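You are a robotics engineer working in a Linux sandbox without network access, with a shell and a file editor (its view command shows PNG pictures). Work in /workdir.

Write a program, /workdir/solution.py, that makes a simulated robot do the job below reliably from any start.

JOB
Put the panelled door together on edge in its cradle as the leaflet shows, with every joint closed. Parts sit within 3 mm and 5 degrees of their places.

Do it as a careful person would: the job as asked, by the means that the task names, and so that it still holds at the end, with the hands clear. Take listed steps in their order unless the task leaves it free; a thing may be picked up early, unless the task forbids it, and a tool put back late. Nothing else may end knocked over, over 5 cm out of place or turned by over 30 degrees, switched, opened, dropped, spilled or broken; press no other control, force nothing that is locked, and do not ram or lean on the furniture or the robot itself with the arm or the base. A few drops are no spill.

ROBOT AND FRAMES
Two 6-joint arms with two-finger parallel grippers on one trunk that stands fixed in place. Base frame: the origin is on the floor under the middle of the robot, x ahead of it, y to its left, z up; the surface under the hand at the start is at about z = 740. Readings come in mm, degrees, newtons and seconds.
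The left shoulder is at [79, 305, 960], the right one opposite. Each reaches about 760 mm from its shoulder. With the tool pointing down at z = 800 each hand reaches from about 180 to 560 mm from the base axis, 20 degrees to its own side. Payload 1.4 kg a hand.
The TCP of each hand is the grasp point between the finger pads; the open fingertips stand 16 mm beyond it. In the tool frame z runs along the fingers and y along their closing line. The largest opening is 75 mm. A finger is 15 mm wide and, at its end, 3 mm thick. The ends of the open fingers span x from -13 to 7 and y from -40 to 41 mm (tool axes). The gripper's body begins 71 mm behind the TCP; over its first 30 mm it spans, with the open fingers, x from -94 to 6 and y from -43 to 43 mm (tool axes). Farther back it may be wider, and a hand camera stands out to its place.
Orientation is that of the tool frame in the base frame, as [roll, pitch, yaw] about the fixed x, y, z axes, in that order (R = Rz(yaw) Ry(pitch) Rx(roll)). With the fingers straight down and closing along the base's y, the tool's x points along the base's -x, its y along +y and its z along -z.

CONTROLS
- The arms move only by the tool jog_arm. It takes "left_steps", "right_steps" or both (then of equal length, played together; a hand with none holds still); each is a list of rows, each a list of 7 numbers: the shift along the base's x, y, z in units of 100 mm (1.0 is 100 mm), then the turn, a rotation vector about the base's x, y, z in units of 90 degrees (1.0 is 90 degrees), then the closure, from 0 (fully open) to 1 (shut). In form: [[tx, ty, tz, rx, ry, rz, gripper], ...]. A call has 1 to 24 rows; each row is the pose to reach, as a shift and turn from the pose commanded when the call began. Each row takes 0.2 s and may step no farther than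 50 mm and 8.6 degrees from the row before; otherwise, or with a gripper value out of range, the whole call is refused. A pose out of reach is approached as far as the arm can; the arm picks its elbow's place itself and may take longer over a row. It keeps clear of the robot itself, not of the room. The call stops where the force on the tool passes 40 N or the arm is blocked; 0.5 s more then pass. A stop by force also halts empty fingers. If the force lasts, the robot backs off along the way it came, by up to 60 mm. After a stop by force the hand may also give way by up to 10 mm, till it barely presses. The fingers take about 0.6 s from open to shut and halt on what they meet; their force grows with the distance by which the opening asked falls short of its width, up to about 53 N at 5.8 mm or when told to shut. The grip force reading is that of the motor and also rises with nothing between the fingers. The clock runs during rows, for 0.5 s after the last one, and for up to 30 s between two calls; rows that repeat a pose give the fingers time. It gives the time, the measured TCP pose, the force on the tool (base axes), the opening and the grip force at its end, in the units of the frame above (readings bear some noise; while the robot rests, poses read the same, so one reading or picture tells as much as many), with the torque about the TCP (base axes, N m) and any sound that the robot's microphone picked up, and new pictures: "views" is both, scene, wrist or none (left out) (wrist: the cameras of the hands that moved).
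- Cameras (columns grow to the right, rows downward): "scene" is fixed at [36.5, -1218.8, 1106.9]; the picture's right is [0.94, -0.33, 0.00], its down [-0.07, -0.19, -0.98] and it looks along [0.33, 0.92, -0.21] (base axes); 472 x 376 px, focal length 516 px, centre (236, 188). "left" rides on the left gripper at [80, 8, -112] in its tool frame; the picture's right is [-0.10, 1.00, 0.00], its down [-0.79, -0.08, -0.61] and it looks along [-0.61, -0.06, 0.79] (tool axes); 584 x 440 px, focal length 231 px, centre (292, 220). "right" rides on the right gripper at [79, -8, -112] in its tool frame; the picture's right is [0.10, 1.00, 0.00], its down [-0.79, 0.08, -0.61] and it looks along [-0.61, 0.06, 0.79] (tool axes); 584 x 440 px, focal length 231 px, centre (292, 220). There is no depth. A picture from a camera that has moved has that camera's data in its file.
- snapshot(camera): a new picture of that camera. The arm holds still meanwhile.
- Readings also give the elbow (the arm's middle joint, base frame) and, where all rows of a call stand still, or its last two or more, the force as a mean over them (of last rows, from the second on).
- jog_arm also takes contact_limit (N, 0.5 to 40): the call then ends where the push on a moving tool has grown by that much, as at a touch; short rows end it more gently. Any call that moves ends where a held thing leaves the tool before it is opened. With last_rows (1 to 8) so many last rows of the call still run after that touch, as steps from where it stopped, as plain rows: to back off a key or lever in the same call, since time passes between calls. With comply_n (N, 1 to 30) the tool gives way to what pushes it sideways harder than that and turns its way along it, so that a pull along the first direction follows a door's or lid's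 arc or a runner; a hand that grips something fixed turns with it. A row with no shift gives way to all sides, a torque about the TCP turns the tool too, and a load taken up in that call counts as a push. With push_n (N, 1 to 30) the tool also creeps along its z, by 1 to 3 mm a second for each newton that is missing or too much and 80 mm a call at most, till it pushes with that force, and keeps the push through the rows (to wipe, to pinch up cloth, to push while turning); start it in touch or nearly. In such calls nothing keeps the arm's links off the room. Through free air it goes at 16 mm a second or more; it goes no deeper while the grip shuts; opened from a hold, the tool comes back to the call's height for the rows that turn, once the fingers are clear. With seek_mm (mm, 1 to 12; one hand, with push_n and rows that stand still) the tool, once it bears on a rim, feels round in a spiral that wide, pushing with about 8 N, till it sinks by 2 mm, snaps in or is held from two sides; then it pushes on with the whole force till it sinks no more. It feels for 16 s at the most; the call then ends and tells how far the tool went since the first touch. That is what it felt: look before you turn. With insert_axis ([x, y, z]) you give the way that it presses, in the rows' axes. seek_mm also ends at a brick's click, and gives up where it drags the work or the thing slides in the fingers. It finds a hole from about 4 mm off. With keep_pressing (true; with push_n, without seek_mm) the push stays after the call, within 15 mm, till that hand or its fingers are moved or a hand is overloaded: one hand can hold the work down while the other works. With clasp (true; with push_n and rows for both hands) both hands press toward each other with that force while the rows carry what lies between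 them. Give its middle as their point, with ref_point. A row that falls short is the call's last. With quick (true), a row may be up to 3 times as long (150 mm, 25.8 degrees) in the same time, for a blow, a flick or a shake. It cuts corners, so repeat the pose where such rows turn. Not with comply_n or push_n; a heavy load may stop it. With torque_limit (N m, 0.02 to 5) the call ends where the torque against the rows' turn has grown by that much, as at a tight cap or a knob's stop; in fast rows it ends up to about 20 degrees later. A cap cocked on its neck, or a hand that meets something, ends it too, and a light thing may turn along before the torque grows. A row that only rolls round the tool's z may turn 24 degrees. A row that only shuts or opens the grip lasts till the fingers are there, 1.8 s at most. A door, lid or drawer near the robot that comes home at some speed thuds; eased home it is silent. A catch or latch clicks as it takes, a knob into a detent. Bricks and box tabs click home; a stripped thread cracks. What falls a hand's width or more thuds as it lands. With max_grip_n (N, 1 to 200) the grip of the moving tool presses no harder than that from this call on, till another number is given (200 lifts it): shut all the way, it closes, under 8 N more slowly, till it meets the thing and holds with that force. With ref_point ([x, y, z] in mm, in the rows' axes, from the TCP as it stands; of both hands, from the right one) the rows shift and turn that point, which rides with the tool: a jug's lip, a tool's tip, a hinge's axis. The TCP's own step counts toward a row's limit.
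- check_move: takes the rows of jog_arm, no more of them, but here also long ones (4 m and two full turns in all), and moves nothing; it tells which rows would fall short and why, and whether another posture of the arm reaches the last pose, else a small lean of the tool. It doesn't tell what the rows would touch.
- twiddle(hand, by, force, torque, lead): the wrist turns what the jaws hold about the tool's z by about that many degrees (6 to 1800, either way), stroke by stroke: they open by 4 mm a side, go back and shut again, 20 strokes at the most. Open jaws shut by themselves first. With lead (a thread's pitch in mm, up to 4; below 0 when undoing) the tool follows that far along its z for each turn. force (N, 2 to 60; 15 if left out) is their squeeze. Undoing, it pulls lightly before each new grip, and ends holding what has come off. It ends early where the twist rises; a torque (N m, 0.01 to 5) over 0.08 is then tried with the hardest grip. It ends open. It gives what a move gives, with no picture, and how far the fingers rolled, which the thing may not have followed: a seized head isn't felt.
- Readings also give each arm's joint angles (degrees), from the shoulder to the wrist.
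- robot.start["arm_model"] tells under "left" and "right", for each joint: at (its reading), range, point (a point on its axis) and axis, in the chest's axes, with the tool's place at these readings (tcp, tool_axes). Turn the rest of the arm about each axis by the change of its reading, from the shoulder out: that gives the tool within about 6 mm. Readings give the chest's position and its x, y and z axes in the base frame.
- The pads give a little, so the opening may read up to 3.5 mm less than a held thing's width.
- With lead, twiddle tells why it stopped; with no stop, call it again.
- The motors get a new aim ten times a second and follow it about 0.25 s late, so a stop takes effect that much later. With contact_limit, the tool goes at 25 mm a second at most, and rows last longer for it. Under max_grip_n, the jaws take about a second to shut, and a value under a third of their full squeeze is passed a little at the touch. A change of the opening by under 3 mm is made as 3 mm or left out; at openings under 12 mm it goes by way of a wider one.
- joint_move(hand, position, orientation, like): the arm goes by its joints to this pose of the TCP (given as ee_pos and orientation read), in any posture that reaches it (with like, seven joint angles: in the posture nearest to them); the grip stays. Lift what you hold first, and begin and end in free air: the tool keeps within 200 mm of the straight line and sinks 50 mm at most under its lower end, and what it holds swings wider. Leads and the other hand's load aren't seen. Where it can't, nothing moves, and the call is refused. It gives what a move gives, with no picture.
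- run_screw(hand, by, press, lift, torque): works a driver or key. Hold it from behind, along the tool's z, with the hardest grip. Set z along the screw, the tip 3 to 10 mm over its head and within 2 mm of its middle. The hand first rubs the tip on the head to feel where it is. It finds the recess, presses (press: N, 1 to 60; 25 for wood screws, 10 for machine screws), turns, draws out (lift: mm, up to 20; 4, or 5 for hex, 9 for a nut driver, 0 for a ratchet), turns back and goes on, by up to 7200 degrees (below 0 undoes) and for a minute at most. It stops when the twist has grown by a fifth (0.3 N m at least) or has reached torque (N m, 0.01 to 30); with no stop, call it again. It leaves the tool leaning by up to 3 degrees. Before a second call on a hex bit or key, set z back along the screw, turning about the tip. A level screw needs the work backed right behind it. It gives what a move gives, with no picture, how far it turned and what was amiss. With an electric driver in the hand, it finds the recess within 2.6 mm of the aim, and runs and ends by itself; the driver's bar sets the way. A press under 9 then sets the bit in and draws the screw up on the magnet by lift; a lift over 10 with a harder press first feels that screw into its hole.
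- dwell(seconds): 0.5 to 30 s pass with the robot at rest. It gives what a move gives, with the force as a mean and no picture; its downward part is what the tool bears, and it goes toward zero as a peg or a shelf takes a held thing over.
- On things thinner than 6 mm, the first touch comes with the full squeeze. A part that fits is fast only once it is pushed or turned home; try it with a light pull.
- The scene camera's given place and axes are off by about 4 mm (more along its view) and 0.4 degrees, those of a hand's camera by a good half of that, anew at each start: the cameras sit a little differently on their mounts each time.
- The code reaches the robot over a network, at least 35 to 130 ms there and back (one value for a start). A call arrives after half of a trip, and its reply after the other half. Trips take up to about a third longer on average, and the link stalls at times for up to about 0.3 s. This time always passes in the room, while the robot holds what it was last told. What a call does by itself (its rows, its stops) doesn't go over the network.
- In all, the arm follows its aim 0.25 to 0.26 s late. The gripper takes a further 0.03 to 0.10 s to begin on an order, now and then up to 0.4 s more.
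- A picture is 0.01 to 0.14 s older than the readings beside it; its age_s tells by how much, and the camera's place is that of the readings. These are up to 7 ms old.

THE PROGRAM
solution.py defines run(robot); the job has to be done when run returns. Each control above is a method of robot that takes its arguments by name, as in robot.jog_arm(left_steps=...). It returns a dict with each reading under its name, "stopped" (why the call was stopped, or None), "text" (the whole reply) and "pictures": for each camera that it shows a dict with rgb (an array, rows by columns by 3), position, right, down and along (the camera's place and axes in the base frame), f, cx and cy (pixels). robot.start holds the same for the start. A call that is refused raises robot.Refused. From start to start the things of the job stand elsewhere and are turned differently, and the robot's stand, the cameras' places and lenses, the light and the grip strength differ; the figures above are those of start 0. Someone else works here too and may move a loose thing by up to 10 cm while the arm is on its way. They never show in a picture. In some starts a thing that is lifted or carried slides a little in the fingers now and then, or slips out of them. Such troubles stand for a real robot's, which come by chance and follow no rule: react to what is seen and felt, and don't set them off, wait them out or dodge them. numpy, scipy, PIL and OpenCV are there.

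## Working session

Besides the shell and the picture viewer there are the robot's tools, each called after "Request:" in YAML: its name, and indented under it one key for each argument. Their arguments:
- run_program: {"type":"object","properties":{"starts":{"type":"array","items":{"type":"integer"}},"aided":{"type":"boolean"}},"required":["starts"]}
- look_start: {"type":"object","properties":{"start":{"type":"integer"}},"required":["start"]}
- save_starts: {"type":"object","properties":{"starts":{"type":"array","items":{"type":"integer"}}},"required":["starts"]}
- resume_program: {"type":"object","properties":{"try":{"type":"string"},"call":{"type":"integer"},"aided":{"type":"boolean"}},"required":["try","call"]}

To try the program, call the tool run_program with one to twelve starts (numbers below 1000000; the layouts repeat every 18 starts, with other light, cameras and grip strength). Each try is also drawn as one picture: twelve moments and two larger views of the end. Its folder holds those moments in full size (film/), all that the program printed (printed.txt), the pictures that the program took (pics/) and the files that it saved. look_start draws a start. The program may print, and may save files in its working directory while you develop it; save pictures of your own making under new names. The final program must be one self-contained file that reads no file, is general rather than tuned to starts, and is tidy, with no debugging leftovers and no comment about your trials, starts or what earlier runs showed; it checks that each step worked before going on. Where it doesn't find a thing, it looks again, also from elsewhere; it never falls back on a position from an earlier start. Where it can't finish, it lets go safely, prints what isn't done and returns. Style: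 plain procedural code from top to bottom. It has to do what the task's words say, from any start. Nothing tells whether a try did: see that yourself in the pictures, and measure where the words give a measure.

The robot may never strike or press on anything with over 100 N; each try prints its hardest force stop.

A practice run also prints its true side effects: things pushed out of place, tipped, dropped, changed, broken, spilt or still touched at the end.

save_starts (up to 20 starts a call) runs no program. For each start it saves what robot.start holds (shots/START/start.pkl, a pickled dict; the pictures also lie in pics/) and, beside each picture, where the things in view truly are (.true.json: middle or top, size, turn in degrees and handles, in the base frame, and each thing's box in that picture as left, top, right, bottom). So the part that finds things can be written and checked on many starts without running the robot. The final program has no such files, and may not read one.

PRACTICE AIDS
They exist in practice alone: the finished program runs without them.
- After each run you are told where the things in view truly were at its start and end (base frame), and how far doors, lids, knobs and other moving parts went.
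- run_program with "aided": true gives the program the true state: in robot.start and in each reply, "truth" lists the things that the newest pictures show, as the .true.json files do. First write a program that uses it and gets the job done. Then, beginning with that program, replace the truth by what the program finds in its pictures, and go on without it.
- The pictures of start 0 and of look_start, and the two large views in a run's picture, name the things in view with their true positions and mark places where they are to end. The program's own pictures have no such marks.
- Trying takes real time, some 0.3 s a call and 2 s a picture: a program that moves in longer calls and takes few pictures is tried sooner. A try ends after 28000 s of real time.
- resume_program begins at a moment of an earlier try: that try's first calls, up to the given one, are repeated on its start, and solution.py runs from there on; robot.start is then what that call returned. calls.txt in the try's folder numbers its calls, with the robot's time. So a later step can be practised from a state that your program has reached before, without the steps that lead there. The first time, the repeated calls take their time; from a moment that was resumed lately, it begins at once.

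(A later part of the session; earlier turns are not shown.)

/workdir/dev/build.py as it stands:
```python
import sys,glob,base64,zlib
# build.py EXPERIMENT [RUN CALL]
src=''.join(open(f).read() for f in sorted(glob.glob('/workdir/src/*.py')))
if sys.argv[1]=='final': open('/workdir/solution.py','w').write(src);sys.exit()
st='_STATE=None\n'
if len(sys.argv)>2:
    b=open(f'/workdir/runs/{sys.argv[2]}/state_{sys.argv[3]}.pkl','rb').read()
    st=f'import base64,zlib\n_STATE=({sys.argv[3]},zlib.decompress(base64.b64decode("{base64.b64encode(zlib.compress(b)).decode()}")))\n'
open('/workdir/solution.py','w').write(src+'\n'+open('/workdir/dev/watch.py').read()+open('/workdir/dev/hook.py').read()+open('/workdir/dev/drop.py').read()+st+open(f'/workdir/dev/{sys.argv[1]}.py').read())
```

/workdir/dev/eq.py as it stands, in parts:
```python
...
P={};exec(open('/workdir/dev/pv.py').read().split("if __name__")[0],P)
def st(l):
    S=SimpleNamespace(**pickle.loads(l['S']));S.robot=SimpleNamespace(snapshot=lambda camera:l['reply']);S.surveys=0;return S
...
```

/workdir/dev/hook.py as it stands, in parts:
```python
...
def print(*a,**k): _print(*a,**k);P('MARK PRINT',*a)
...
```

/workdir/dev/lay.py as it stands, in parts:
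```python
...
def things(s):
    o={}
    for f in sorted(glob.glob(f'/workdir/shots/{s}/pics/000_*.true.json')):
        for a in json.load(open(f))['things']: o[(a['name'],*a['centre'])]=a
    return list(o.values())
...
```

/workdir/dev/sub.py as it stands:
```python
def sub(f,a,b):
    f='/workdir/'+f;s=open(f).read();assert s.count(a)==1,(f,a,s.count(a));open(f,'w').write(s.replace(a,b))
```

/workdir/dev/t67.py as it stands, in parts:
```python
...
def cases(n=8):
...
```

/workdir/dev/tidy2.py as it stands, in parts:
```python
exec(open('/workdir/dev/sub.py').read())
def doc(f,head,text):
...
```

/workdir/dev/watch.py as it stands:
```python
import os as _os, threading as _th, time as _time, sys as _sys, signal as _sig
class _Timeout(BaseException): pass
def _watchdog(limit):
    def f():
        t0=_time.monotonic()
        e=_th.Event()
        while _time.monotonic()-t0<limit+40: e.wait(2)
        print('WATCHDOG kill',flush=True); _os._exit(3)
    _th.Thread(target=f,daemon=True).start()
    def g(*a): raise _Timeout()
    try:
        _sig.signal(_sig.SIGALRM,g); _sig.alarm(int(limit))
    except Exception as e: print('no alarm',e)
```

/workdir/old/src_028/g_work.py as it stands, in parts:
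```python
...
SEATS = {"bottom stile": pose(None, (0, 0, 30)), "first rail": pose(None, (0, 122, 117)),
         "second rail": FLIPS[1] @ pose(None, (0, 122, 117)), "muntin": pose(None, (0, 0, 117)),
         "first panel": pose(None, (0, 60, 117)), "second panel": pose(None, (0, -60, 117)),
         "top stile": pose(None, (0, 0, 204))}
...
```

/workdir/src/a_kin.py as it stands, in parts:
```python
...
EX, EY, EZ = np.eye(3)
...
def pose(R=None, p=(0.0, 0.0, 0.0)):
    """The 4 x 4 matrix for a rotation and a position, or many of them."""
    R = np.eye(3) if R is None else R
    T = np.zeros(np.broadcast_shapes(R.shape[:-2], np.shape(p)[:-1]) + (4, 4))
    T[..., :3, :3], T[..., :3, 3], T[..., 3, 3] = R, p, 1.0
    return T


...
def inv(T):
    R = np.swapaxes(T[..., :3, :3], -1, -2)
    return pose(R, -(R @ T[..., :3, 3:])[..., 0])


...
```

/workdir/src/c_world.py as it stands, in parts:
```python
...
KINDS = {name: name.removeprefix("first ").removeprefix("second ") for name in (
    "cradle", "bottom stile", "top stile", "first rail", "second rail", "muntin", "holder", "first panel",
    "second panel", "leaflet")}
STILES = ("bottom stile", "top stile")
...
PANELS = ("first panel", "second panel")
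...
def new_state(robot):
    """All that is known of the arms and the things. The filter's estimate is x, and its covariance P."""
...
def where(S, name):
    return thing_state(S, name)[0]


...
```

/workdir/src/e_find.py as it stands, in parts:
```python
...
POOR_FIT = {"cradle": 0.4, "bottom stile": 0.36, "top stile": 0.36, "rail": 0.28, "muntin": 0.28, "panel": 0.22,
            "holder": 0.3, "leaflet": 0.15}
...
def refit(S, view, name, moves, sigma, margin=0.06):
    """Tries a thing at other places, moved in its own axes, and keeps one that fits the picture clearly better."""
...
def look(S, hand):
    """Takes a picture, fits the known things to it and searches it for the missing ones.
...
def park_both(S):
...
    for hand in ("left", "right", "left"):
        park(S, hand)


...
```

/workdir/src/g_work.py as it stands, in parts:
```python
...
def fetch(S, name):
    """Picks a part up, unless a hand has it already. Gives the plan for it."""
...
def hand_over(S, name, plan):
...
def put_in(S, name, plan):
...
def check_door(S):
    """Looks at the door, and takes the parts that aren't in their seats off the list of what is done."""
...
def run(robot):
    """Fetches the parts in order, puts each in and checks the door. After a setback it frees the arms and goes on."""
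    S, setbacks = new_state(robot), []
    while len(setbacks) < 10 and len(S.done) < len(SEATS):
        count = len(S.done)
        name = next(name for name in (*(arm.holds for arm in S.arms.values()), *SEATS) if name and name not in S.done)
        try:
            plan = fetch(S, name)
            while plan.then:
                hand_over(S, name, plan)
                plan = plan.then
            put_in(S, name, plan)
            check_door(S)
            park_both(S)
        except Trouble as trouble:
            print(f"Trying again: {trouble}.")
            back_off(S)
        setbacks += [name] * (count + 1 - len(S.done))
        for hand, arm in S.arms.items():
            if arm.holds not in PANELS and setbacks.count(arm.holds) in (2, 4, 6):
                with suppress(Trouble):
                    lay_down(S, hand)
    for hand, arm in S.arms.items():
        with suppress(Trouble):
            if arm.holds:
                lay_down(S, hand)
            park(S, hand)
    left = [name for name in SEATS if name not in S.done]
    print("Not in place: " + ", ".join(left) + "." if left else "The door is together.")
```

```bash
cd /workdir && sed -n '245,372p' src/e_find.py && sed -n '626,676p' src/g_work.py
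```

```text
def look(S, hand):
    """Takes a picture, fits the known things to it and searches it for the missing ones.

    The view tells how well each thing was seen, and which were not where they should be."""
    view = take_view(S, hand)
    for name, thing in S.things.items():
        if thing.hand:
            loosen(S, name, (0.4, 0.05, 0.4, 0.15, 0.5, 0.15), hand_pose(S, thing.hand))
        elif name != "cradle" and name not in S.done:
            loosen(S, name, (0.15, 0.15, 0.03, 0.02, 0.02, 0.05))
    stand_panels(S)
    trial, anew = fork(S), dict(view)
    merit = follow(S, view)
    if "cradle" in view["lost"] or len(view["lost"]) > 1:
        trial.P[ARM_AT[hand], ARM_AT[hand]] += (0.3 * ARM_SIGMA) ** 2
        if follow(trial, anew) > 1.2 * merit + 15 and len(anew["lost"]) < len(view["lost"]):
            S.x, S.P, view = trial.x, trial.P, anew
    if not S.done and ("cradle" in view["lost"] or view["seen"].get("cradle", (0, 1))[1] < 0.75):
        refit(S, view, "cradle", pose(None, np.outer((-28, -14, -6, 6, 14, 28), EY)), (1, 3, 0.1, 0.1, 0.1, 0.4))
    for name in {arm.holds for arm in S.arms.values()} - {None}:
        if name in view["lost"] or view["seen"].get(name, (0, 1))[1] < POOR_FIT[KINDS[name]] + 0.25:
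            check_grip(S, view, name)
    for name in {*SEATS, "holder"} - S.in_holder:
        if view["lost"].get(name, 0) > 30 and name not in S.done and not S.things[name].hand:
            S.missing = S.missing | {name} | (S.in_holder if name == "holder" else set())
    discover(S, view)
    stand_panels(S)
    return view


def park(S, hand):
    """Takes a hand aside, if there is a way. Its commanded pose, only roughly known after a stop, is set anew there."""
    arm, q = S.arms[hand], solve(S, hand, tool((235, SIDE[hand] * 490, 1020), SIDE[hand] * 48, 15))
    with suppress(NoWay):
        if np.abs(q - arm.q).max() > 5:
            travel(S, hand, q)
        if arm.adrift:
            T = fk(hand, arm.aim)
            angles = Rot.from_matrix(T[:3, :3]).as_euler("xyz", degrees=True)
            reply = command(S, "joint_move", hand=hand, position=T[:3, 3].tolist(), orientation=angles.tolist())
            take_readings(S, reply)
            arm.adrift = False


def park_both(S):
    """Takes both hands aside. The left one tries again, in case the right one was in its way."""
    for hand in ("left", "right", "left"):
        park(S, hand)


def viewpoints(S, hand, points, near, far, faces=None, avoid=()):
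    """Postures from which the hand's camera sees these points, best first, with their costs."""
    arm, rng, n = S.arms[hand], np.random.default_rng(S.looks), 12000
    S.looks += 1
    R = Rot.from_euler("ZYZ", rng.uniform((-130, 75, -100), (130, 180, 100), (n, 3)), degrees=True).as_matrix()
    ray = np.c_[rng.uniform((-0.7, -0.75), (0.7, -0.2), (n, 2)), np.ones(n)]
    distance, centre = rng.uniform(near, far, n), points.mean(0)
    target = apply(arm.mount, ray * (distance / np.linalg.norm(ray, axis=1))[:, None])
    T = pose(R, centre - (R @ target[..., None])[..., 0])
    Q = solve(S, hand, T)
    good = (leeway(Q) > 7) & (T[:, 2, 3] > TABLE + 50)
    if not good.any():
        return []
    Q, C, distance = Q[good], T[good] @ arm.mount, distance[good]
    view = blank_view(S, hand)
    X = apply(inv(C), points)
    seen = sample(view, np.zeros(view["mask"].shape, np.float32), X)[1] & (np.abs(X[..., :2]).max(-1) < X[..., 2])
    toward = (C[:, :3, 3] - centre) / distance[:, None]
    cost = distance / 70 + np.linalg.norm((Q - arm.q) * JOINT_WEIGHT, axis=1) / 70
    if faces is not None:
        cost += 8 * (1 - (toward @ faces.T).max(1))
    boxes, balls, found = obstacles(S, hand, extra=avoid), carried_balls(S, hand), []
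    order = np.argsort(cost + 8 * (1 - seen.mean(1)))
    order = order[clearance(S, hand, Q[order], balls[balls[:, 3] > 20], boxes) > 24][:300]
    rooms = ((k, clearance(S, hand, Q[k], balls, boxes)[0]) for k in order)
    for k, room in islice(((k, room) for k, room in rooms if room > 24), 50):
        clear = cast(scene_from(S, view, C[k]), X[k] / X[k, :, 2:])[0] > X[k, :, 2] - 4
        found.append((cost[k] + 8 * (1 - np.mean(seen[k] & clear)) + max(45 - room, 0) / 25, hand, Q[k]))
    return sorted(found, key=lambda f: f[0])


def go_look(S, hands, points, near, far, faces=None, avoid=()):
    """Looks at the points with the hand that sees them best."""
    options = sorted((option for hand in hands for option in viewpoints(S, hand, points, near, far, faces, avoid)),
                     key=lambda option: option[0])
    for _, hand, q in options[:4]:
        try:
            travel(S, hand, q)
        except NoWay:
            continue
        return look(S, hand)
    raise NoWay("there is no place to look from")


def follow_hints(S):
    """Takes a closer look at what may have been missing things."""
    visited = []
    for _, names, points in sorted(S.hints, key=lambda hint: -hint[0]):
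        taken = visited + [where(S, name)[:3, 3] for name in S.things if name not in S.missing]
        if S.missing & names and len(visited) < 6 and all(np.linalg.norm(points.mean(0) - p) > 50 for p in taken):
            visited.append(points.mean(0))
            with suppress(NoWay):
                go_look(S, HANDS, points, 240, 400, EZ[None])
    S.hints = []


def survey(S):
    """Looks over the table with both hands till all things are found, each time from elsewhere and less strictly."""
    for S.lenience, shift in ((0, 0), (0.05, 70), (0.1, -30)):
        park_both(S)
        shift += S.surveys * 7 % 25
        for hand, s in SIDE.items():
            for x, y, yaw, tilt in SURVEY:
                T = tool((x + shift / 2, s * (y + shift), 1015), s * (yaw + shift / 4), tilt + abs(shift) / 8)
                with suppress(NoWay):
                    travel(S, hand, solve(S, hand, T))
                    look(S, hand)
            park(S, hand)
        follow_hints(S)
        if not S.missing:
            break
    S.missing, S.lenience, S.surveys = S.missing - {"leaflet"}, 0, S.surveys + 1
    if S.missing:
        raise Trouble("I can't find the " + " and the ".join(sorted(S.missing)))




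def put_in(S, name, plan):
    """Mates a held part with the door and lets it go. Each new try is watched from another side."""
    T, rows = thing_state(S, name)
    define(S, name, T @ plan.flip, 0, rows, plan.hand)
    S.failures.append((name, plan.hand, seat(S, name) @ grip_of(S, name)))
    mate = cradle_stile if name == "bottom stile" else enter
    for aslant in (0, 45, -45, 0):
        eyes = bring(S, name, plan, aslant)
        if np.linalg.norm((plan.flip @ grip_of(S, name) - plan.grasp)[:3, 3]) > 30:
            raise Trouble(f"the {name} doesn't sit in the hand as planned")
        if mate(S, name, eyes) and lower(S, name, plan, eyes):
            break
        draw_out(S, name, eyes)
    else:
        raise Trouble(f"the {name} doesn't go in")
    S.failures.pop()
    let_go(S, name)
    S.done.append(name)
    sway(S, 0)


# ---------------------------------------------------------------- checking the door

def face_colours(S, view, name):
    """The colours that a view shows of the nearer face of a part in the door."""
    C, (depth, half, _) = camera_state(S, view)[0], MODELS[KINDS[name]]["high"][0]
    T = inv(C) @ seat(S, name)
    face = np.meshgrid(depth * np.sign(inv(T)[0, 3]), np.linspace(-0.7, 0.7, 7) * half, np.arange(-63, 64, 7))
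    X = apply(T, np.stack(face, -1).reshape(-1, 3))
    colours, seen = sample(view, view["rgb"], X)
    return colours[seen & (cast(scene_from(S, view, C), X / X[:, 2:])[0] > X[:, 2] - 6)] + 1


def fills_bay(S, view, name):
    """Whether a panel's bay shows dark walnut beside the muntin's light wood."""
    walnut, ash = face_colours(S, view, name), face_colours(S, view, "muntin")
    if min(len(walnut), len(ash)) < 20:
        return False
    red, green, _ = (walnut / np.median(ash, 0)).T
    return np.mean((green < 0.75) & (red > 1.08 * green)) > 0.8


def seated(S, view, name):
    """Whether a view shows a part in its seat, with its joints closed."""
    if name in PANELS:
        return fills_bay(S, view, name)
    return name in view["seen"] and ends(S, name)[:, 2].max() < 2
```

```bash
cd /workdir && grep -n -B22 -A14 "no place to look" runs/051_start175/out.txt | cut -c1-190 | head -80
```

```text
352-[742] hold second panel right True F=-0 0 2 w=10.6
353-[748] look left holder:136/0.55 secnel:104/0.63 secail:74/0.36 
354-[748] MARK freed True [ 439.01 -321.87  739.59] [ 24.24  -1.66 111.86]
355-[749] look right holder:45/0.93 
356-[749] MARK fetched second panel t=1167.6 cpu=137 real=1127 checks=567
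357-[753] look right cradle:32/0.80 topile:49/0.88 firail:7/0.99 secnel:40/0.51 muntin:25/0.65 
358-[754] poke [0.  0.  0.  2.5 0.  0. ] d=0.6 -2.8 139.2 t=2.1 0.0 -0.3 F=5 1 2 w=10.6
359-[755] look right cradle:35/0.84 topile:49/0.88 firail:6/0.82 secnel:40/0.67 muntin:20/0.77 
360-[755]    watch d=0.5 -3.7 138.9 t=2.0 0.1 -0.4 F=5 1 2 w=10.6 m -0.7,-3.8,137.1 | -0.9,-4.1,140.7 tips 0.8,0.1 1.8,0.4 0.9,0.1
361-[755] TRIAL second panel True
362-[756] press [ 0.   0.  -0.5] d=0.3 -2.1 108.7 t=-0.1 0.1 -0.4 F=1 -1 1 w=10.6
363-[757] look right cradle:43/0.90 topile:51/0.86 firail:5/1.00 secnel:36/0.68 secail:4/0.55 muntin:29/0.79 
364-[757]    watch d=0.4 -2.5 108.2 t=-0.2 0.1 -0.5 F=1 -1 1 w=10.6 m -0.4,-2.5,108.4 | -1.5,-3.3,108.1 tips 1.1,0.1 2.3,0.7 0.4,0.0
365-[758] press [ 0.   0.  -0.5] d=-0.3 -1.5 74.7 t=-0.1 0.1 -0.3 F=1 -0 2 w=10.6
366-[759] look right cradle:32/0.84 topile:49/0.88 firail:3/0.85 secnel:22/0.69 secail:64/0.63 muntin:20/0.78 
367-[759]    watch d=-0.2 -1.8 74.4 t=-0.1 0.1 -0.3 F=1 -0 2 w=10.6 m 0.1,-0.7,74.5 | -1.7,-2.3,74.4 tips 0.2,-0.1 1.8,0.4 -0.5,-1.1
368-[760] press [ 0.   0.  -0.5] d=-0.0 0.9 41.5 t=0.5 -0.1 -0.1 F=1 -0 3 w=10.6
369-[761] look right cradle:29/0.95 topile:44/0.92 secnel:6/0.39 secail:114/0.63 muntin:4/1.11 
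370-[761]    watch d=-0.4 0.8 41.2 t=0.5 0.0 -0.1 F=1 -0 3 w=10.6 m 0.1,0.1,40.8 | -1.5,0.7,41.6 tips 0.1,0.1 1.1,0.1 -0.6,0.7
371-[762] press [ 0.   0.  -0.5] d=-0.5 0.7 0.8 t=0.2 0.3 0.2 F=1 -1 2 w=10.6
372-[763] look right cradle:36/0.93 topile:23/0.89 secail:95/0.80 
373-[763]    watch d=-0.4 0.7 0.5 t=0.3 0.2 0.2 F=1 -1 2 w=10.6 m -0.6,0.3,0.2 | -1.0,0.6,0.7 tips 0.3,0.1 0.4,0.1 0.3,0.4
374:[766] MARK PRINT Trying again: there is no place to look from.
375-[766] TRACE go_look:1253 < check_door:2426 < run:2488
376-[770] look left botile:4/0.56 holder:122/0.69 secnel:4/0.72 secail:90/0.60 LOST cradle
377-[774] look right cradle:61/0.85 topile:42/0.87 firail:45/0.50 firnel:7/0.24 secnel:30/0.31 secail:100/0.52 muntin:79/0.59 LOST bottom stile
378-[776] MARK sorted t=1260.5 cpu=176 real=1200 checks=583
379-[776] plan top stile l c1.2 p0,3 dir-91/25 h0
380-[781] look left botile:13/0.22 cradle:114/0.56 topile:105/0.91 firail:29/0.42 
381-[784] look left botile:4/0.29 cradle:89/0.56 topile:111/0.89 firail:6/0.58 
382-[786] hold top stile left True F=-5 0 3 w=19.8
383-[788] look left botile:6/0.25 cradle:93/0.63 topile:78/1.00 firail:6/0.67 
384-[788] MARK fetched top stile t=1284.0 cpu=178 real=1212 checks=590
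385-[791] look left cradle:33/0.69 topile:77/0.62 holder:34/0.74 
386-[794] look right topile:132/0.59 firail:60/0.64 holder:33/0.97 firnel:30/0.33 secnel:36/0.33 secail:70/0.60 muntin:61/0.47 
387-[795] poke [ 0.  0.  0. -0.  0.  0.] d=-1.0 -0.9 18.5 t=0.0 -0.3 -0.2 F=5 -5 5 w=19.8
388-[796] look left cradle:35/0.70 topile:78/0.60 holder:34/0.76 
```

```bash
cd /workdir && grep -n "S.done" src/*.py | grep -E "remove|append|S.done =|pop" ; sed -n '1,48p' runs/051_start169/out.txt | cut -c1-200
```

```text
src/g_work.py:645:    S.done.append(name)
src/g_work.py:692:        S.done.remove(name)
[4] look left  
[6] look left topile:112/0.69 
[8] look left topile:44/0.71 botile:92/0.72 
[10] look left topile:103/0.72 botile:146/0.77 cradle:125/0.84 firail:29/0.55 muntin:62/0.77 
[13] look right cradle:91/0.76 firail:54/0.78 muntin:76/0.60 
[15] look right cradle:116/0.80 firail:73/0.79 muntin:112/0.52 
[17] look right topile:29/0.55 botile:77/0.59 cradle:193/0.82 firail:56/0.70 muntin:62/1.04 holder:46/0.78 firnel:29/0.63 secnel:42/0.65 secail:37/0.91 
[19] look right topile:66/0.70 botile:124/0.77 cradle:72/0.78 firail:44/0.82 muntin:34/0.93 holder:34/0.75 firnel:13/0.82 secnel:14/0.82 secail:37/0.57 
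[23] look right botile:25/0.77 cradle:139/0.64 firail:203/0.64 holder:50/0.87 firnel:27/0.62 LOST top stile
[23] inspected first rail 0.06 [-1.  0. -0.]
[25] look left botile:177/0.52 
[27] look right topile:24/0.41 botile:20/0.88 cradle:49/0.72 firail:165/0.72 muntin:337/0.72 holder:54/0.89 firnel:37/0.68 
[27] inspected muntin -1.45 [ 1.  0. -0.]
[29] look right topile:17/0.38 botile:12/0.42 cradle:66/0.64 firail:70/0.71 muntin:173/0.77 holder:54/0.79 firnel:20/0.30 secnel:24/0.46 secail:189/0.75 
[29] inspected second rail 0.04 [-1. -0.  0.]
[29] MARK sorted t=55.0 cpu=8 real=56 checks=17
[29] plan bottom stile l c0.6 p0,10 dir159/0 h0
[33] REFIT cradle 0.63>0.78 [ 0.   5.7 -0. ] [-0. -0.  0.]
[33] look left topile:167/0.76 botile:225/0.49 cradle:218/0.78 
[33] REFIT bottom stile 0.49>0.50 [ 0.  -0.4  0. ] [0. 0. 0.]
[38] MARK PRINT Trying again: something is in the way of the left hand.
[38] TRACE settle:893 < reach_for:1759 < take:1788 < fetch:2058 < run:2483
[42] look left topile:160/0.73 botile:227/0.50 cradle:180/0.82 
[47] look right secail:136/0.71 
[47] MARK sorted t=86.5 cpu=11 real=81 checks=29
[47] plan bottom stile l c2.2 p0,10 dir-90/25 h0
[50] look left topile:152/0.70 botile:205/0.52 cradle:202/0.79 
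[50] REFIT bottom stile 0.52>0.75 [ 16.7 100.5  -0.4] [0.  0.  1.8]
[50] MARK sorted t=91.7 cpu=13 real=92 checks=30
[50] plan bottom stile l c1.5 p0,10 dir-89/5u h0
[53] look left topile:96/0.69 botile:226/0.52 cradle:133/0.86 
[55] look left topile:107/0.72 botile:227/0.47 cradle:135/0.87 
[57] hold bottom stile left True F=-1 0 3 w=20.0
[59] REFIT bottom stile 0.00>0.70 [ -0.6 -87.7  -0.9] [ 0.3 -0.2  0.2]
[59] look left topile:117/0.72 cradle:147/0.85 botile:98/0.70 
[59] MARK fetched bottom stile t=106.6 cpu=17 real=117 checks=34
[61] look left topile:2/0.96 botile:96/0.65 cradle:158/0.72 holder:2/0.00 
[64] look right topile:60/0.62 botile:170/0.42 cradle:278/0.58 muntin:5/0.64 holder:27/0.45 firnel:99/0.39 secnel:52/0.41 
[64] MARK PRINT Trying again: the bottom stile doesn't sit in the hand as planned.
[64] TRACE put_in:2378 < run:2487
[68] look right topile:69/0.61 botile:155/0.40 cradle:273/0.61 muntin:40/0.34 holder:54/0.47 firnel:91/0.48 secnel:47/0.25 
[73] look left topile:4/0.99 botile:97/0.69 cradle:159/0.80 LOST muntin,holder
[81] look left topile:5/0.66 cradle:150/0.87 
[83] look left topile:71/0.80 cradle:75/0.72 
[86] look left topile:29/0.80 cradle:204/0.86 
[88] look left topile:33/0.83 cradle:194/0.86 
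[88] best bottom stile 4 [278. 418. 758.] [0. 0. 1.] q0.64
[90] look left topile:33/0.78 cradle:133/0.84 firnel:22/0.52 secnel:35/0.54 LOST holder
```

```bash
cd /workdir && sed -n '1,51p' src/g_work.py && sed -n '176,223p' src/e_find.py
```

```text
# ---------------------------------------------------------------- taking parts

def reach_for(S, name, hand, G, opening):
    """Brings open fingers to the pose G on a part. Tells whether the part was still in its place."""
    planned = where(S, name)
    set_fingers(S, hand, opening)
    travel(S, hand, solve(S, hand, backed(planned @ G, 45)))
    for distance in (22, 0):
        view = look(S, hand)
        check_length(S, view, name)
        count, quality = view["seen"].get("holder", (0, 0))
        if name in S.in_holder and name in view["lost"] and (count < 30 or quality < 0.75):
            S.missing = S.missing | S.in_holder | {"holder"}
        if name in S.missing or np.linalg.norm((where(S, name) - planned)[:3, 3]) > 14:
            return False
        settle(S, hand, backed(where(S, name) @ G, distance), 1.5)
    return True


def close_on(S, name, hand, G):
    """Shuts a hand on a part. Tells whether the part now lies between its pads; if not, the hand has withdrawn."""
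    width, opening = width_in(KINDS[name], G), S.arms[hand].width
    set_fingers(S, hand, 0)
    like_muntin = abs(S.arms[hand].width - GRIP_WIDTH["muntin"] + 0.6) < 1.2
    if name in RAILS and like_muntin and not S.things[name].hand and "muntin" not in S.done:
        swap(S, name, "muntin")
        S.unsure = S.unsure | {name}
    if name in S.in_holder and S.arms[hand].width < 1.5:
        lose(S, name)
    if name in S.unsure or not width - (7.5 if name in PANELS else 5.5) < S.arms[hand].width < width + 2.5:
        set_fingers(S, hand, opening)
        glide(S, hand, backed(hand_pose(S, hand), 45))
        return False
    T = hand_pose(S, hand)
    off = inv(T) @ where(S, name) @ G
    off = twist(np.r_[off[:3, 3], turn_of(off)] * (1, 0, 1, 0, 1, 0))
    define(S, name, T @ off @ inv(G), (2.5, 0.4, 2.5, 1, 1.5, 0.7), hand_state(S, hand)[1], hand, T)
    S.arms[hand].holds, S.in_holder = name, S.in_holder - {name}
    return True


def take(S, name, hand, G):
    """Grasps a part. Tells whether that has worked."""
    S.failures.append((name, hand, where(S, name) @ G))
    if reach_for(S, name, hand, G, opening_for(S, name, G)) and close_on(S, name, hand, G):
        S.failures.pop()
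    return S.arms[hand].holds == name


def refit(S, view, name, moves, sigma, margin=0.06):
    """Tries a thing at other places, moved in its own axes, and keeps one that fits the picture clearly better."""
    fair, found = POOR_FIT[KINDS[name]] + 0.06, []
    old_count, old_quality = view["seen"].get(name, (0, 0))
    for M in moves:
        trial = fork(S)
        trial.things[name] = SimpleNamespace(T=S.things[name].T @ M, hand=S.things[name].hand)
        loosen(trial, name, sigma, where(trial, name))
        trial.x, trial.P, seen = fit(trial, view, [name], 20)
        count, quality = seen.get(name, (0, 0))
        moved = np.linalg.norm((where(trial, name) - where(S, name))[:3, 3])
        merit = count * (quality - fair - margin) - min(moved / 4, 3)
        if merit > old_count * max(old_quality - fair, 0) + 2 and quality > old_quality + 0.01:
            found.append((merit, seen[name], trial))
    if found:
        _, view["seen"][name], trial = max(found, key=lambda f: f[0])
        S.things, S.x, S.P = trial.things, trial.x, trial.P
        view["lost"].pop(name, None)


def check_length(S, view, name):
    """Finds a bar anew along its length, where a shift leaves its long edges as they were."""
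    if name not in S.missing | set(PANELS):
        along = EY if name in STILES else EZ
        shifts = pose(None, np.outer(range(-108, 109, 9), along))
        refit(S, view, name, shifts, np.r_[0.1 + 3 * along, 0.1, 0.1, 0.1], 0)


def check_grip(S, view, name):
    """Finds a held part anew if it has slid in the fingers. A panel can't show that edge on, or deep in its grooves."""
    G, eye = grip_of(S, name), (inv(where(S, name)) @ camera_state(S, view)[0])[:3, 3]
    if name in PANELS:
        edge_on = abs(eye[0]) < 0.4 * np.linalg.norm(eye)
        if edge_on or np.all(np.abs(offset(S, name, foot_of(name))) < (6, 8, 100)):
            return
    closing, along = np.abs(G[:3, 1]).round(), EY if name in STILES else EZ
    sigma = np.r_[4 - 3.8 * closing, 0.3 + 3 * closing]
    lengthwise = [pose(None, s * along) for s in (-24, -12, 12, 24)]
    crosswise = [pose(None, s * np.cross(closing, along)) for s in (-10, -5, 0, 5, 10)]
    crosswise += [turned(pose(), angle * closing, G[:3, 3]) for angle in (-25, -16, -8, -3, 3, 8, 16, 25)]
    if name in PANELS:
        refit(S, view, name, crosswise + lengthwise, sigma)
    else:
        refit(S, view, name, crosswise, sigma)
        check_length(S, view, name)
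        refit(S, view, name, lengthwise, sigma)
```

```bash
cd /workdir && python3 dev/pv.py 051_start169 10,25,33,50,53,59 3 0.8 && ls runs/051_start169 && sed -n '49,70p' runs/051_start169/out.txt | cut -c1-200; grep -n -i -E "moved|someone" runs/051_start169/*.txt | head
```

```text
calls.txt
film
film.png
log.pkl
out.txt
pics
printed.txt
solution.py
state_136.pkl
state_147.pkl
state_187.pkl
state_190.pkl
state_199.pkl
state_215.pkl
state_237.pkl
state_240.pkl
state_251.pkl
state_274.pkl
state_277.pkl
state_286.pkl
state_29.pkl
state_303.pkl
state_327.pkl
state_330.pkl
state_352.pkl
state_375.pkl
state_396.pkl
state_449.pkl
state_452.pkl
state_47.pkl
state_474.pkl
state_493.pkl
state_50.pkl
state_511.pkl
state_568.pkl
state_571.pkl
state_586.pkl
state_59.pkl
state_605.pkl
state_609.pkl
[92] look left topile:47/0.75 cradle:152/0.86 
[92] best bottom stile 6 [278. 418. 758.] [ 0. -0.  1.] q0.63
[92] MARK tracked bottom stile True [278. 418. 758.] [ 0. -0.  1.] 
[94] look left topile:108/0.77 botile:227/0.75 cradle:174/0.87 
[97] look right topile:51/0.85 cradle:213/0.80 firail:178/0.42 secail:56/0.64 
[99] REFIT cradle 0.48>0.71 [-0.1 -3.2  0. ] [ 0.1 -0.   0. ]
[99] look right topile:60/0.77 cradle:211/0.71 firail:37/0.31 muntin:150/0.60 
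[101] REFIT cradle 0.74>0.83 [ 0.2  2.2 -0. ] [-0.1 -0.   0. ]
[101] look left topile:64/0.77 botile:429/0.71 cradle:179/0.83 
[101] inspected bottom stile -0.50 [-0. -0.  1.]
[103] look right topile:35/0.58 botile:23/0.45 cradle:145/0.69 holder:8/1.00 LOST muntin
[105] REFIT cradle 0.68>0.80 [-0.1 -1.8  0.2] [ 0.2 -0.1  0.1]
[105] look right topile:39/0.54 cradle:270/0.80 firail:186/0.43 holder:31/0.52 firnel:40/0.28 secnel:37/0.30 LOST second rail
[108] look right topile:59/0.72 cradle:254/0.73 secail:144/0.33 LOST first rail
[110] look right botile:3/0.65 cradle:75/0.66 holder:71/0.92 firnel:81/0.68 secnel:37/0.35 secail:76/0.48 
[112] look right botile:15/0.59 cradle:115/0.77 muntin:25/0.29 holder:56/0.93 firnel:68/0.69 secnel:53/0.57 secail:93/0.44 
[114] look right topile:57/0.69 botile:21/0.85 cradle:93/0.78 muntin:17/0.56 holder:22/0.70 firnel:7/0.48 secail:119/0.49 
[116] look right cradle:39/0.69 holder:72/0.69 secnel:59/0.27 secail:130/0.75 LOST first panel
[118] look right topile:81/0.81 botile:72/0.84 cradle:10/0.80 muntin:112/0.36 holder:33/0.91 firnel:8/0.89 secail:86/0.58 
[120] look right topile:73/0.82 cradle:143/0.80 muntin:6/0.46 holder:52/0.85 firnel:71/0.57 secnel:14/0.98 secail:130/0.54 
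[120] best first rail 4 [ 486. -253.  750.] [-1.    0.01 -0.  ] q0.59
[123] look right  
```

View /workdir/dev/s.png

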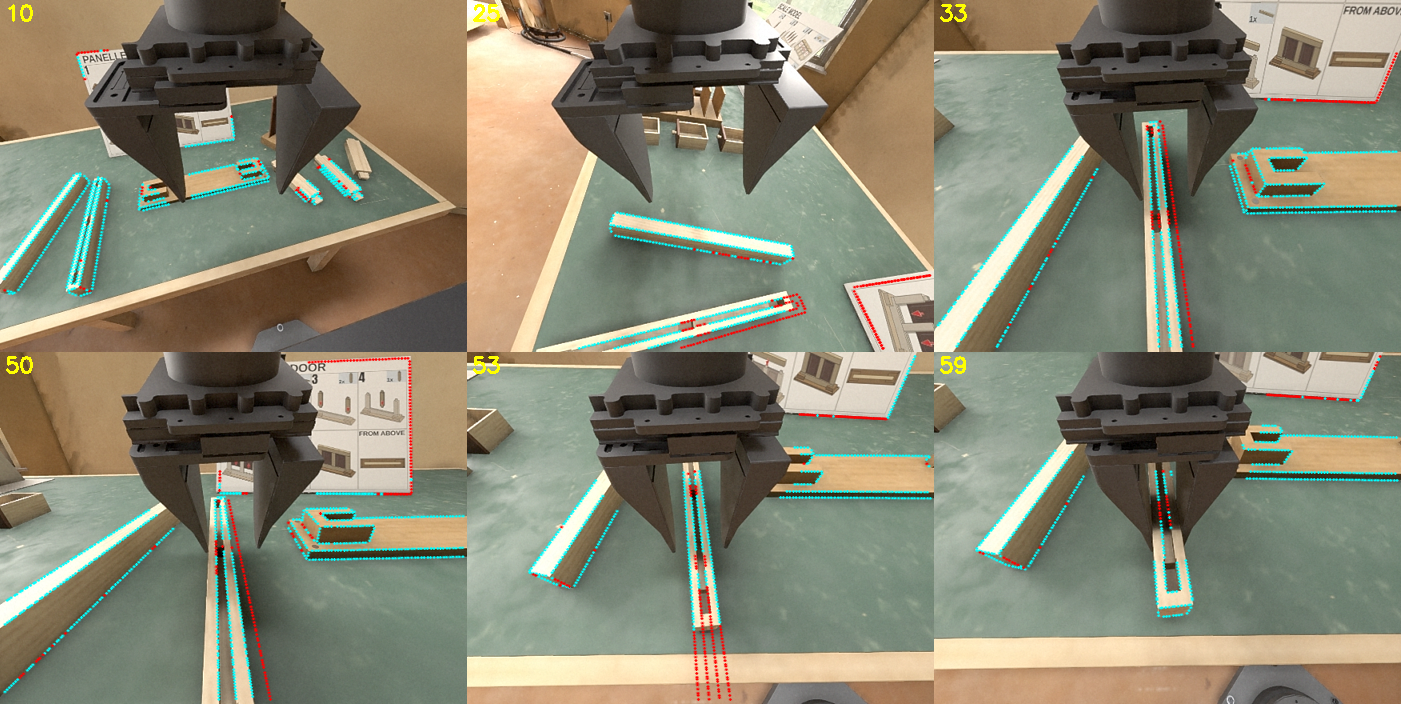

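```bash
cd /workdir && cat dev/t81.py && sed -n '1,60p' dev/hook.py | cut -c1-170 && sed -n '232,245p;391,413p' src/e_find.py && grep -n "POOR_FIT =" src/*.py
```

```text
# replays every logged look that was followed by a large refit, old against new
import re
sys_args=__import__('sys').argv[:]
exec(open('/workdir/dev/eq.py').read().split('for run in')[0])
for f in sorted(sum((glob.glob(f'/workdir/runs/{p}/out.txt') for p in sys.argv[2:]),[])):
    run=f.split('/')[-2];cases={};lines=open(f).read().split('\n');looked=set()
    for l in lines:
        m=re.match(r'\[(\d+)\] look',l)
        if m: looked.add(int(m[1]))
        m=re.match(r'\[(\d+)\] REFIT (.+?) (\d\.\d\d)>(\d\.\d\d) \[(.*?)\] \[(.*?)\]',l)
        if m and np.abs(np.array(m[5].split(),float)).max()>5 and float(m[4])<float(m[3])+.12: cases[int(m[1])]=(m[2],int(m[1]) in looked)
    for l in P['load'](run,cases) if cases else ():
        name,after=cases[l['n']];o=[]
        for M in (A,B):
            S=st(l);T=M.where(S,name);v=M.look(S,l['args']['camera'])
            if after and name in M.STICKS+M.STILES: M.check_length(S,v,name)
            o.append('%s %d/%.2f'%((M.inv(T)@M.where(S,name))[:3,3].round(0),*v['seen'].get(name,(0,0))))
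        print(run[-3:],l['n'],name,'SAME '+o[0] if o[0]==o[1] else ' | '.join(o),flush=True)


import pickle as _pickle, copy as _copy, traceback as _tb
np.set_printoptions(precision=2,suppress=True,linewidth=200)
_LOG=[];_G=SimpleNamespace(out=None,calls=0,checks=0,t=0,cpu0=0,S=None)
def P(*a):
    if _G.out is None: _G.out=open('out.txt','w')
    _print(f'[{_G.calls}]',*a,file=_G.out,flush=True)
def _dump(S):
    d={k:v for k,v in vars(S).items() if k!='robot'}
    return _pickle.dumps(d)
class _Spy:
    def __init__(s,r): s.r=r;s.start=r.start;s.Refused=r.Refused
    def __getattr__(s,n):
        f=getattr(s.r,n)
        if n=='check_move':
            def c(**k):
                r=f(**k);_G.checks+=1
                if 'short' in r['text']: P('CHECK',r['text'][:150])
                return r
            return c
        def g(**k):
            st=_dump(_G.S) if _G.S is not None else None
            r=f(**k);_G.calls+=1;_G.t=r.get('t',_G.t)
            if st is not None and not r.get('pictures'): st=_pickle.dumps({a:b for a,b in _pickle.loads(st).items() if a!='P'})
            if len(_LOG)>0: _pickle.dump(_LOG.pop(),_G.log)
            if n!='snapshot': _G.last=r
            _LOG.append(dict(n=_G.calls,name=n,args=k,reply=r,S=st))
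            if r.get('stopped'): P('STOPPED',r['stopped'])
            return r
        return g
def _mark(S,tag):
    P('MARK',tag,f't={_G.t} cpu={_time.process_time()-_G.cpu0:.0f} real={_time.monotonic()-_G.t0:.0f} checks={_G.checks}')
    open(f'state_{_G.calls}.pkl','wb').write(_dump(S))
_run0=run;_new0=new_state
def new_state(robot):
    if _STATE is not None: _G.calls=_STATE[0];_G.S=SimpleNamespace(robot=robot,**_pickle.loads(_STATE[1]))
    else: _G.S=_new0(robot)
    return _G.S
def run(robot):
    _watchdog(2400);_G.log=open('log.pkl','wb');_G.cpu0=_time.process_time();_G.t0=_time.monotonic();_G.verbose=0
    try: _run0(_Spy(robot))
    except BaseException as e:
        P(_tb.format_exc());print('EXC',repr(e)[:200])
    _mark(_G.S,'end')
    _pickle.dump(_LOG.pop(),_G.log);_G.log.close()
    _sig.alarm(0)
_look0=look
def look(S,hand):
    v=_look0(S,hand)
    P('look',hand,' '.join(f"{n[:3]}{n[-3:]}:{a}/{b:.2f}" for n,(a,b) in v['seen'].items()),'LOST '+','.join(v['lost']) if v['lost'] else '')
    _LOG[-1]['after']=_dump(S)
    return v
_refit0=refit
def refit(S,view,name,*a):
    T=where(S,name);b=view['seen'].get(name);_refit0(S,view,name,*a)
    if view['seen'].get(name) is not b: P('REFIT',name,'%.2f>%.2f'%(b[1] if b else 0,view['seen'][name][1]),(inv(T)@where(S,name))[:3,3].round(1),turn_of(inv(T)@where(S,n
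_move0=move
def move(S,hand,Q):
    _move0(S,hand,Q);a=S.arms[hand]
def follow(S, view):
    """Fits the known things to a view, but for those that aren't where they should be. Tells how well that went."""
    view["seen"], view["lost"] = {}, {}
    for _ in range(3):
        names = [name for name in S.things if name not in {*S.missing, *view["lost"], "leaflet"}]
        x, P, seen = fit(S, view, names) if names else (S.x, S.P, {})
        lost = {name: count for name, (count, quality) in seen.items()
                if count > 14 and quality < POOR_FIT[KINDS[name]]}
        view["lost"].update(lost)
        if not lost:
            S.x, S.P, view["seen"] = x, P, seen
            break
    return sum(count * (quality - 0.2) for count, quality in view["seen"].values())

def inspect(S, name):
    """Looks at a lying part from the side to find its groove. Tells how much more it is like a muntin than a rail."""
    model, face, over = (RAILS[0], -EY, FLIPS[1]) if name in STICKS else (name, EZ * BOTH[STILES.index(name)], FLIPS[2])
    for attempt in range(5):
        find_missing(S)
        side = where(S, name)[:3, :3] @ face
        view = go_look(S, HANDS, corners(S, name), 150, 260, 0.7 * np.array([EZ + side, EZ - side]))
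        if name in view["lost"]:
            continue
        T, rows = thing_state(S, name)
        if (camera_state(S, view)[0][:3, 3] - T[:3, 3]) @ T[:3, :3] @ face < 0:
            T = T @ over
        bare = SimpleNamespace(**{**vars(S), "missing": S.missing | set(STICKS if name in STICKS else [name])})
        (grooved, trial), (plain, _) = (guess(bare, view, {model: T @ flip}) for flip in (pose(), over))
        as_muntin = guess(bare, view, {"muntin": T})[0] if name in STICKS else 0
        shade = groove_shade(trial, view, model, face)
        if max(as_muntin, grooved, plain) > 0.42 - attempt / 25 and np.isfinite(shade):
            sigma = np.array([1, 1, 0, 0, 0, 0.3]) + 0.5 * (name in S.fallen)
            define(S, name, T @ over if shade < 0.2 else T, sigma, rows)
            return as_muntin - max(grooved, plain) + min(shade, 0.2)
    raise Trouble(f"I can't make out the {name}")


src/e_find.py:7:POOR_FIT = {"cradle": 0.4, "bottom stile": 0.36, "top stile": 0.36, "rail": 0.28, "muntin": 0.28, "panel": 0.22,
```

```bash
cd /workdir && cat dev/eq.py | cut -c1-200; sed -n '60,200p' dev/hook.py | grep -n "check_door\|def look\|def refit" ; grep -n "def fit" -A42 src/c_world.py | cut -c1-130
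```

```text
# eq.py OLD : compares old/OLD with src on logged looks, plans, scoops
import sys,glob,types,pickle,numpy as np,copy
def mod(d):
    m=types.ModuleType('m');exec(''.join(open(f).read() for f in sorted(glob.glob(d+'/*.py'))),m.__dict__);return m
A,B=mod('/workdir/old/'+sys.argv[1]),mod('/workdir/src')
from types import SimpleNamespace
P={};exec(open('/workdir/dev/pv.py').read().split("if __name__")[0],P)
def st(l):
    S=SimpleNamespace(**pickle.loads(l['S']));S.robot=SimpleNamespace(snapshot=lambda camera:l['reply']);S.surveys=0;return S
for run in sys.argv[2:]:
    ls=[l for l in P['load'](run,range(1,900)) if l['name']=='snapshot']
    worst=0
    for l in ls[:12]+ls[12::9]:
        o=[]
        for M in (A,B):
            S=st(l);v=M.look(S,l['args']['camera']);o.append((S,v))
        d=np.abs(o[0][0].x-o[1][0].x).max();worst=max(worst,d)
        if d>1e-3 or o[0][0].missing!=o[1][0].missing or len(o[0][0].hints)!=len(o[1][0].hints): print('DIFF',run,l['n'],d)
    print(run,len(ls),worst,flush=True)
44:_wrap('check_door',lambda S,r:_mark(S,'checked %d '%len(S.done)+' '.join('%.1f/%.1f'%tuple(ends(S,n)[:,2]) for n in S.done[-1:])))
214:def fit(S, view, names, limit=40):
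215-    """Fits the named things to a picture. Gives the new x and P, and each thing's count and quality of edges."""
216-    start, order = S.x, list(S.things)
217-    values, vectors = np.linalg.eigh(S.P)
218-    root, e = vectors * np.sqrt(np.maximum(values, 0)), np.zeros(STATES)
219-    result = start, S.P, {}
220-    for step in range(5):
221-        C, camera_rows = camera_state(S, view)
222-        edges = visible_edges(view, scene_from(S, view, C), [order.index(name) for name in names], 5.0 if step else 7.0)
223-        if len(edges["uv"]) < 10:
224-            break
225-        pixels, A = edge_jacobian(view, edges) @ adjoint(inv(C)), np.zeros((len(edges["uv"]), STATES))
226-        for name in names:
227-            own = edges["thing"] == order.index(name)
228-            A[own] = pixels[own] @ ((thing_state(S, name)[1] - camera_rows) @ root)
229-        values, vectors = np.linalg.eigh(A.T @ A)
230-        V = vectors[:, -max(1, (values > 0.02).sum()):]
231-        reach = int(np.clip(3 * np.percentile(np.linalg.norm(A, axis=1), 80), 4, (limit, 8, 4, 4, 4)[step]))
232-        tries = 1 if reach == 4 else reach ** 2 // 6
233-        change, H, quality = align(*edge_profiles(view, edges, reach), A @ V, e @ V, tries, reach)
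234-        e = V @ (e @ V + change)
235-        S.x = start + root @ e
236-        gain = root @ V
237-        seen = {name: quality[edges["thing"] == order.index(name)] for name in names}
238-        result = (S.x, S.P - gain @ (np.eye(len(H)) - np.linalg.inv(H)) @ gain.T,
239-                  {name: (len(q), q.mean()) for name, q in seen.items() if len(q)})
240-        if step and np.abs(A @ V @ change).max() < 0.7:
241-            break
242-    S.x = start
243-    return result
```

```bash
cd /workdir && cat > dev/t82.py <<'EOF'
# crosswise refit of lying bars with a middling fit
import re,sys
sys.argv=[sys.argv[0],'src_051']+sys.argv[1:]
exec(open('/workdir/dev/eq.py').read().split('for run in')[0])
M=B
short={n[:3]+n[-3:]:n for n in M.STICKS+M.STILES}
tot=0;acc=0
for f in sorted(sum((glob.glob(f'/workdir/runs/{p}/out.txt') for p in sys.argv[2:]),[])):
    run=f.split('/')[-2];cases={}
    for l in open(f):
        m=re.match(r'\[(\d+)\] look',l)
        if m:
            c=[short[a] for a,n,q in re.findall(r'(\w+):(\d+)/([\d.]+)',l) if a in short and int(n)>120 and float(q)<0.6]
            if c: cases[int(m[1])]=c
    for l in P['load'](run,cases) if cases else ():
        S0=SimpleNamespace(**pickle.loads(l['S']))
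        names=[n for n in cases[l['n']] if n in S0.things and not S0.things[n].hand and n not in S0.done]
        if not names: continue
        S=st(l);v=M.look(S,l['args']['camera'])
        for name in names:
            if name in S.missing or name not in v['seen']: continue
            T=M.where(S,name);b=v['seen'][name];tot+=1
            along=M.EY if name in M.STILES else M.EZ
            across=np.cross(along,T[2,:3]).round()
            M.refit(S,v,name,M.pose(None,np.outer((-14,-7,7,14),across)),np.r_[2*np.abs(across)+2*along+0.1,0.1+1.5*np.abs(T[2,:3])])
            if v['seen'][name] is not b:
                acc+=1;print(run[-3:],l['n'],name,'%d/%.2f > %d/%.2f'%(*b,*v['seen'][name]),(M.inv(T)@M.where(S,name))[:3,3].round(0),flush=True)
print(tot,acc)
EOF
(timeout 500 python3 dev/t82.py '051*' > /tmp/a.txt 2>&1 &) ; timeout 500 python3 dev/t82.py '050*' '049*' > /tmp/b.txt 2>&1; sleep 1; cat /tmp/a.txt /tmp/b.txt
```

```text
169 25 bottom stile 177/0.52 > 206/0.70 [ 7. -0.  0.]
169 33 bottom stile 225/0.49 > 203/0.89 [ 7. -0. -0.]
169 42 bottom stile 227/0.50 > 227/0.87 [ 7. -0. -0.]
169 50 bottom stile 205/0.52 > 186/0.87 [ 7. -0. -0.]
169 105 first rail 186/0.43 > 179/0.58 [-0.  4. -1.]
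169 108 second rail 144/0.33 > 159/0.42 [-0.  0. -0.]
51 6
108 0
```

```bash
cd /workdir && cat > /tmp/e.py <<'EOF'
exec(open('dev/sub.py').read())
sub('src/e_find.py','''def check_grip(S, view, name):''','''def check_side(S, view, name):
    """Finds a lying bar anew across its length, where the edge of its groove may have been taken for its side."""
    along, up = EY if name in STILES else EZ, where(S, name)[2, :3]
    across = np.cross(along, up).round()
    sigma = 0.1 + np.r_[2 * (np.abs(across) + along), 1.5 * np.abs(up)]
    refit(S, view, name, pose(None, np.outer((-14, -7, 7, 14), across)), sigma)


def check_grip(S, view, name):''')
sub('src/e_find.py','''    for name in {arm.holds for arm in S.arms.values()} - {None}:
        if name in view["lost"] or view["seen"].get(name, (0, 1))[1] < POOR_FIT[KINDS[name]] + 0.25:
            check_grip(S, view, name)
''','''    for name in [name for name in SEATS if name in S.things and name not in S.done]:
        count, quality = view["seen"].get(name, (0, 1))
        if S.things[name].hand and (name in view["lost"] or quality < POOR_FIT[KINDS[name]] + 0.25):
            check_grip(S, view, name)
        elif not S.things[name].hand and name not in PANELS and count > 100 and quality < 0.6:
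            check_side(S, view, name)
''')
sub('src/g_work.py','''    S, setbacks = new_state(robot), []
    while len(setbacks) < 10 and len(S.done) < len(SEATS):
        count = len(S.done)
        name = next(name for name in (*(arm.holds for arm in S.arms.values()), *SEATS) if name and name not in S.done)
        try:
            plan = fetch(S, name)
            while plan.then:
                hand_over(S, name, plan)
                plan = plan.then
            put_in(S, name, plan)
            check_door(S)
            park_both(S)
''','''    S, checked, setbacks = new_state(robot), [], []
    while len(setbacks) < 10 and len(checked) < len(SEATS):
        count = len(checked)
        name = next(name for name in (*(arm.holds for arm in S.arms.values()), *SEATS) if name and name not in checked)
        try:
            if name not in S.done:
                plan = fetch(S, name)
                while plan.then:
                    hand_over(S, name, plan)
                    plan = plan.then
                put_in(S, name, plan)
            check_door(S)
            checked = list(S.done)
            park_both(S)
''')
sub('src/g_work.py','''(count + 1 - len(S.done))''','''(count + 1 - len(checked))''')
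sub('src/g_work.py','''    left = [name for name in SEATS if name not in S.done]
    print("Not in place: " ''','''    left = [name for name in SEATS if name not in checked]
    print("Not seen in place: " ''')
EOF
python3 /tmp/e.py; grep -n "\.holds\b.*=\|\.hand = \|def define\|def lose\|def let_go" src/*.py | grep -v "==" | cut -c1-150; sed -n '/^def lose/,/^$/p;/^def let_go/,/^$/p;/^def hand_over/,/^def offset/p' src/*.py; awk 'length>120' src/*.py
```

```text
src/c_world.py:175:def define(S, name, T, sigma, rows=0.0, hand=None, frame=None):
src/d_move.py:173:def lose(S, name):
src/d_move.py:184:            arm.holds = None
src/g_work.py:40:    S.arms[hand].holds, S.in_holder = name, S.in_holder - {name}
src/g_work.py:339:    S.arms[giver].holds = None
src/g_work.py:590:def let_go(S, name):
src/g_work.py:597:    arm.holds = None
def lose(S, name):
    """Notes that a part has fallen to somewhere below."""
    define(S, name, pose(None, (*where(S, name)[:2, 3], TABLE - 200)), 1.0)
    S.missing, S.fallen, S.in_holder = S.missing | {name}, S.fallen | {name}, S.in_holder - {name}

def hand_over(S, name, plan):
    """Passes a part on to the other hand. The giver lets go only once the taker has it."""
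    giver, taker = plan.hand, plan.then.hand
    S.failures.append((name, giver, plan.place @ grip_of(S, name)))
    travel(S, giver, solve(S, giver, plan.place @ grip_of(S, name)))
    S.failures.pop()
    if name in PANELS:
        loosen(S, name, (2, 0.1, 2, 0.3, 2, 0.3), hand_pose(S, giver))
        with suppress(NoWay):
            go_look(S, [taker], corners(S, name), 190, 330, np.outer(BOTH, where(S, name)[:3, 0]))
    if not take(S, name, taker, plan.then.grasp):
        raise Trouble(f"the {taker} hand didn't get the {name}")
    S.arms[giver].holds = None
    set_fingers(S, giver, S.arms[giver].width + 18)
    glide(S, giver, backed(hand_pose(S, giver), 55))
    look(S, giver)
    park(S, giver)


# ---------------------------------------------------------------- mating parts

UNDER = {"first panel": ("first rail", "muntin"), "second panel": ("muntin", "second rail"), "top stile": RAILS}
PLAY_OF_FRAME = 12.0
TILT = 2.5


def offset(S, name, point):
def let_go(S, name):
    """Eases the push on a part, opens the fingers and draws the hand away."""
    hand, kind = S.things[name].hand, KINDS[name]
    arm = S.arms[hand]
    send(S, hand, [arm.q + arm.sag] * 2)
    T, rows = thing_state(S, name)
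    define(S, name, T, 0.3, rows)
    arm.holds = None
    set_fingers(S, hand, max(arm.width, GRIP_WIDTH[kind]) + 14)
    send(S, hand, lead(S, hand, postures(S, hand, line(hand_pose(S, hand), withdrawn(kind, hand_pose(S, hand)), 6))))
```

```bash
cd /workdir && python3 dev/build.py ex11 && (timeout 250 python3 dev/mock2.py 7 2>&1 | tail -2) && (timeout 250 python3 dev/mock2.py 13 2>&1 | tail -1) && cp -r src old/src_052
```

```text
The door is together.
The door is together.
```

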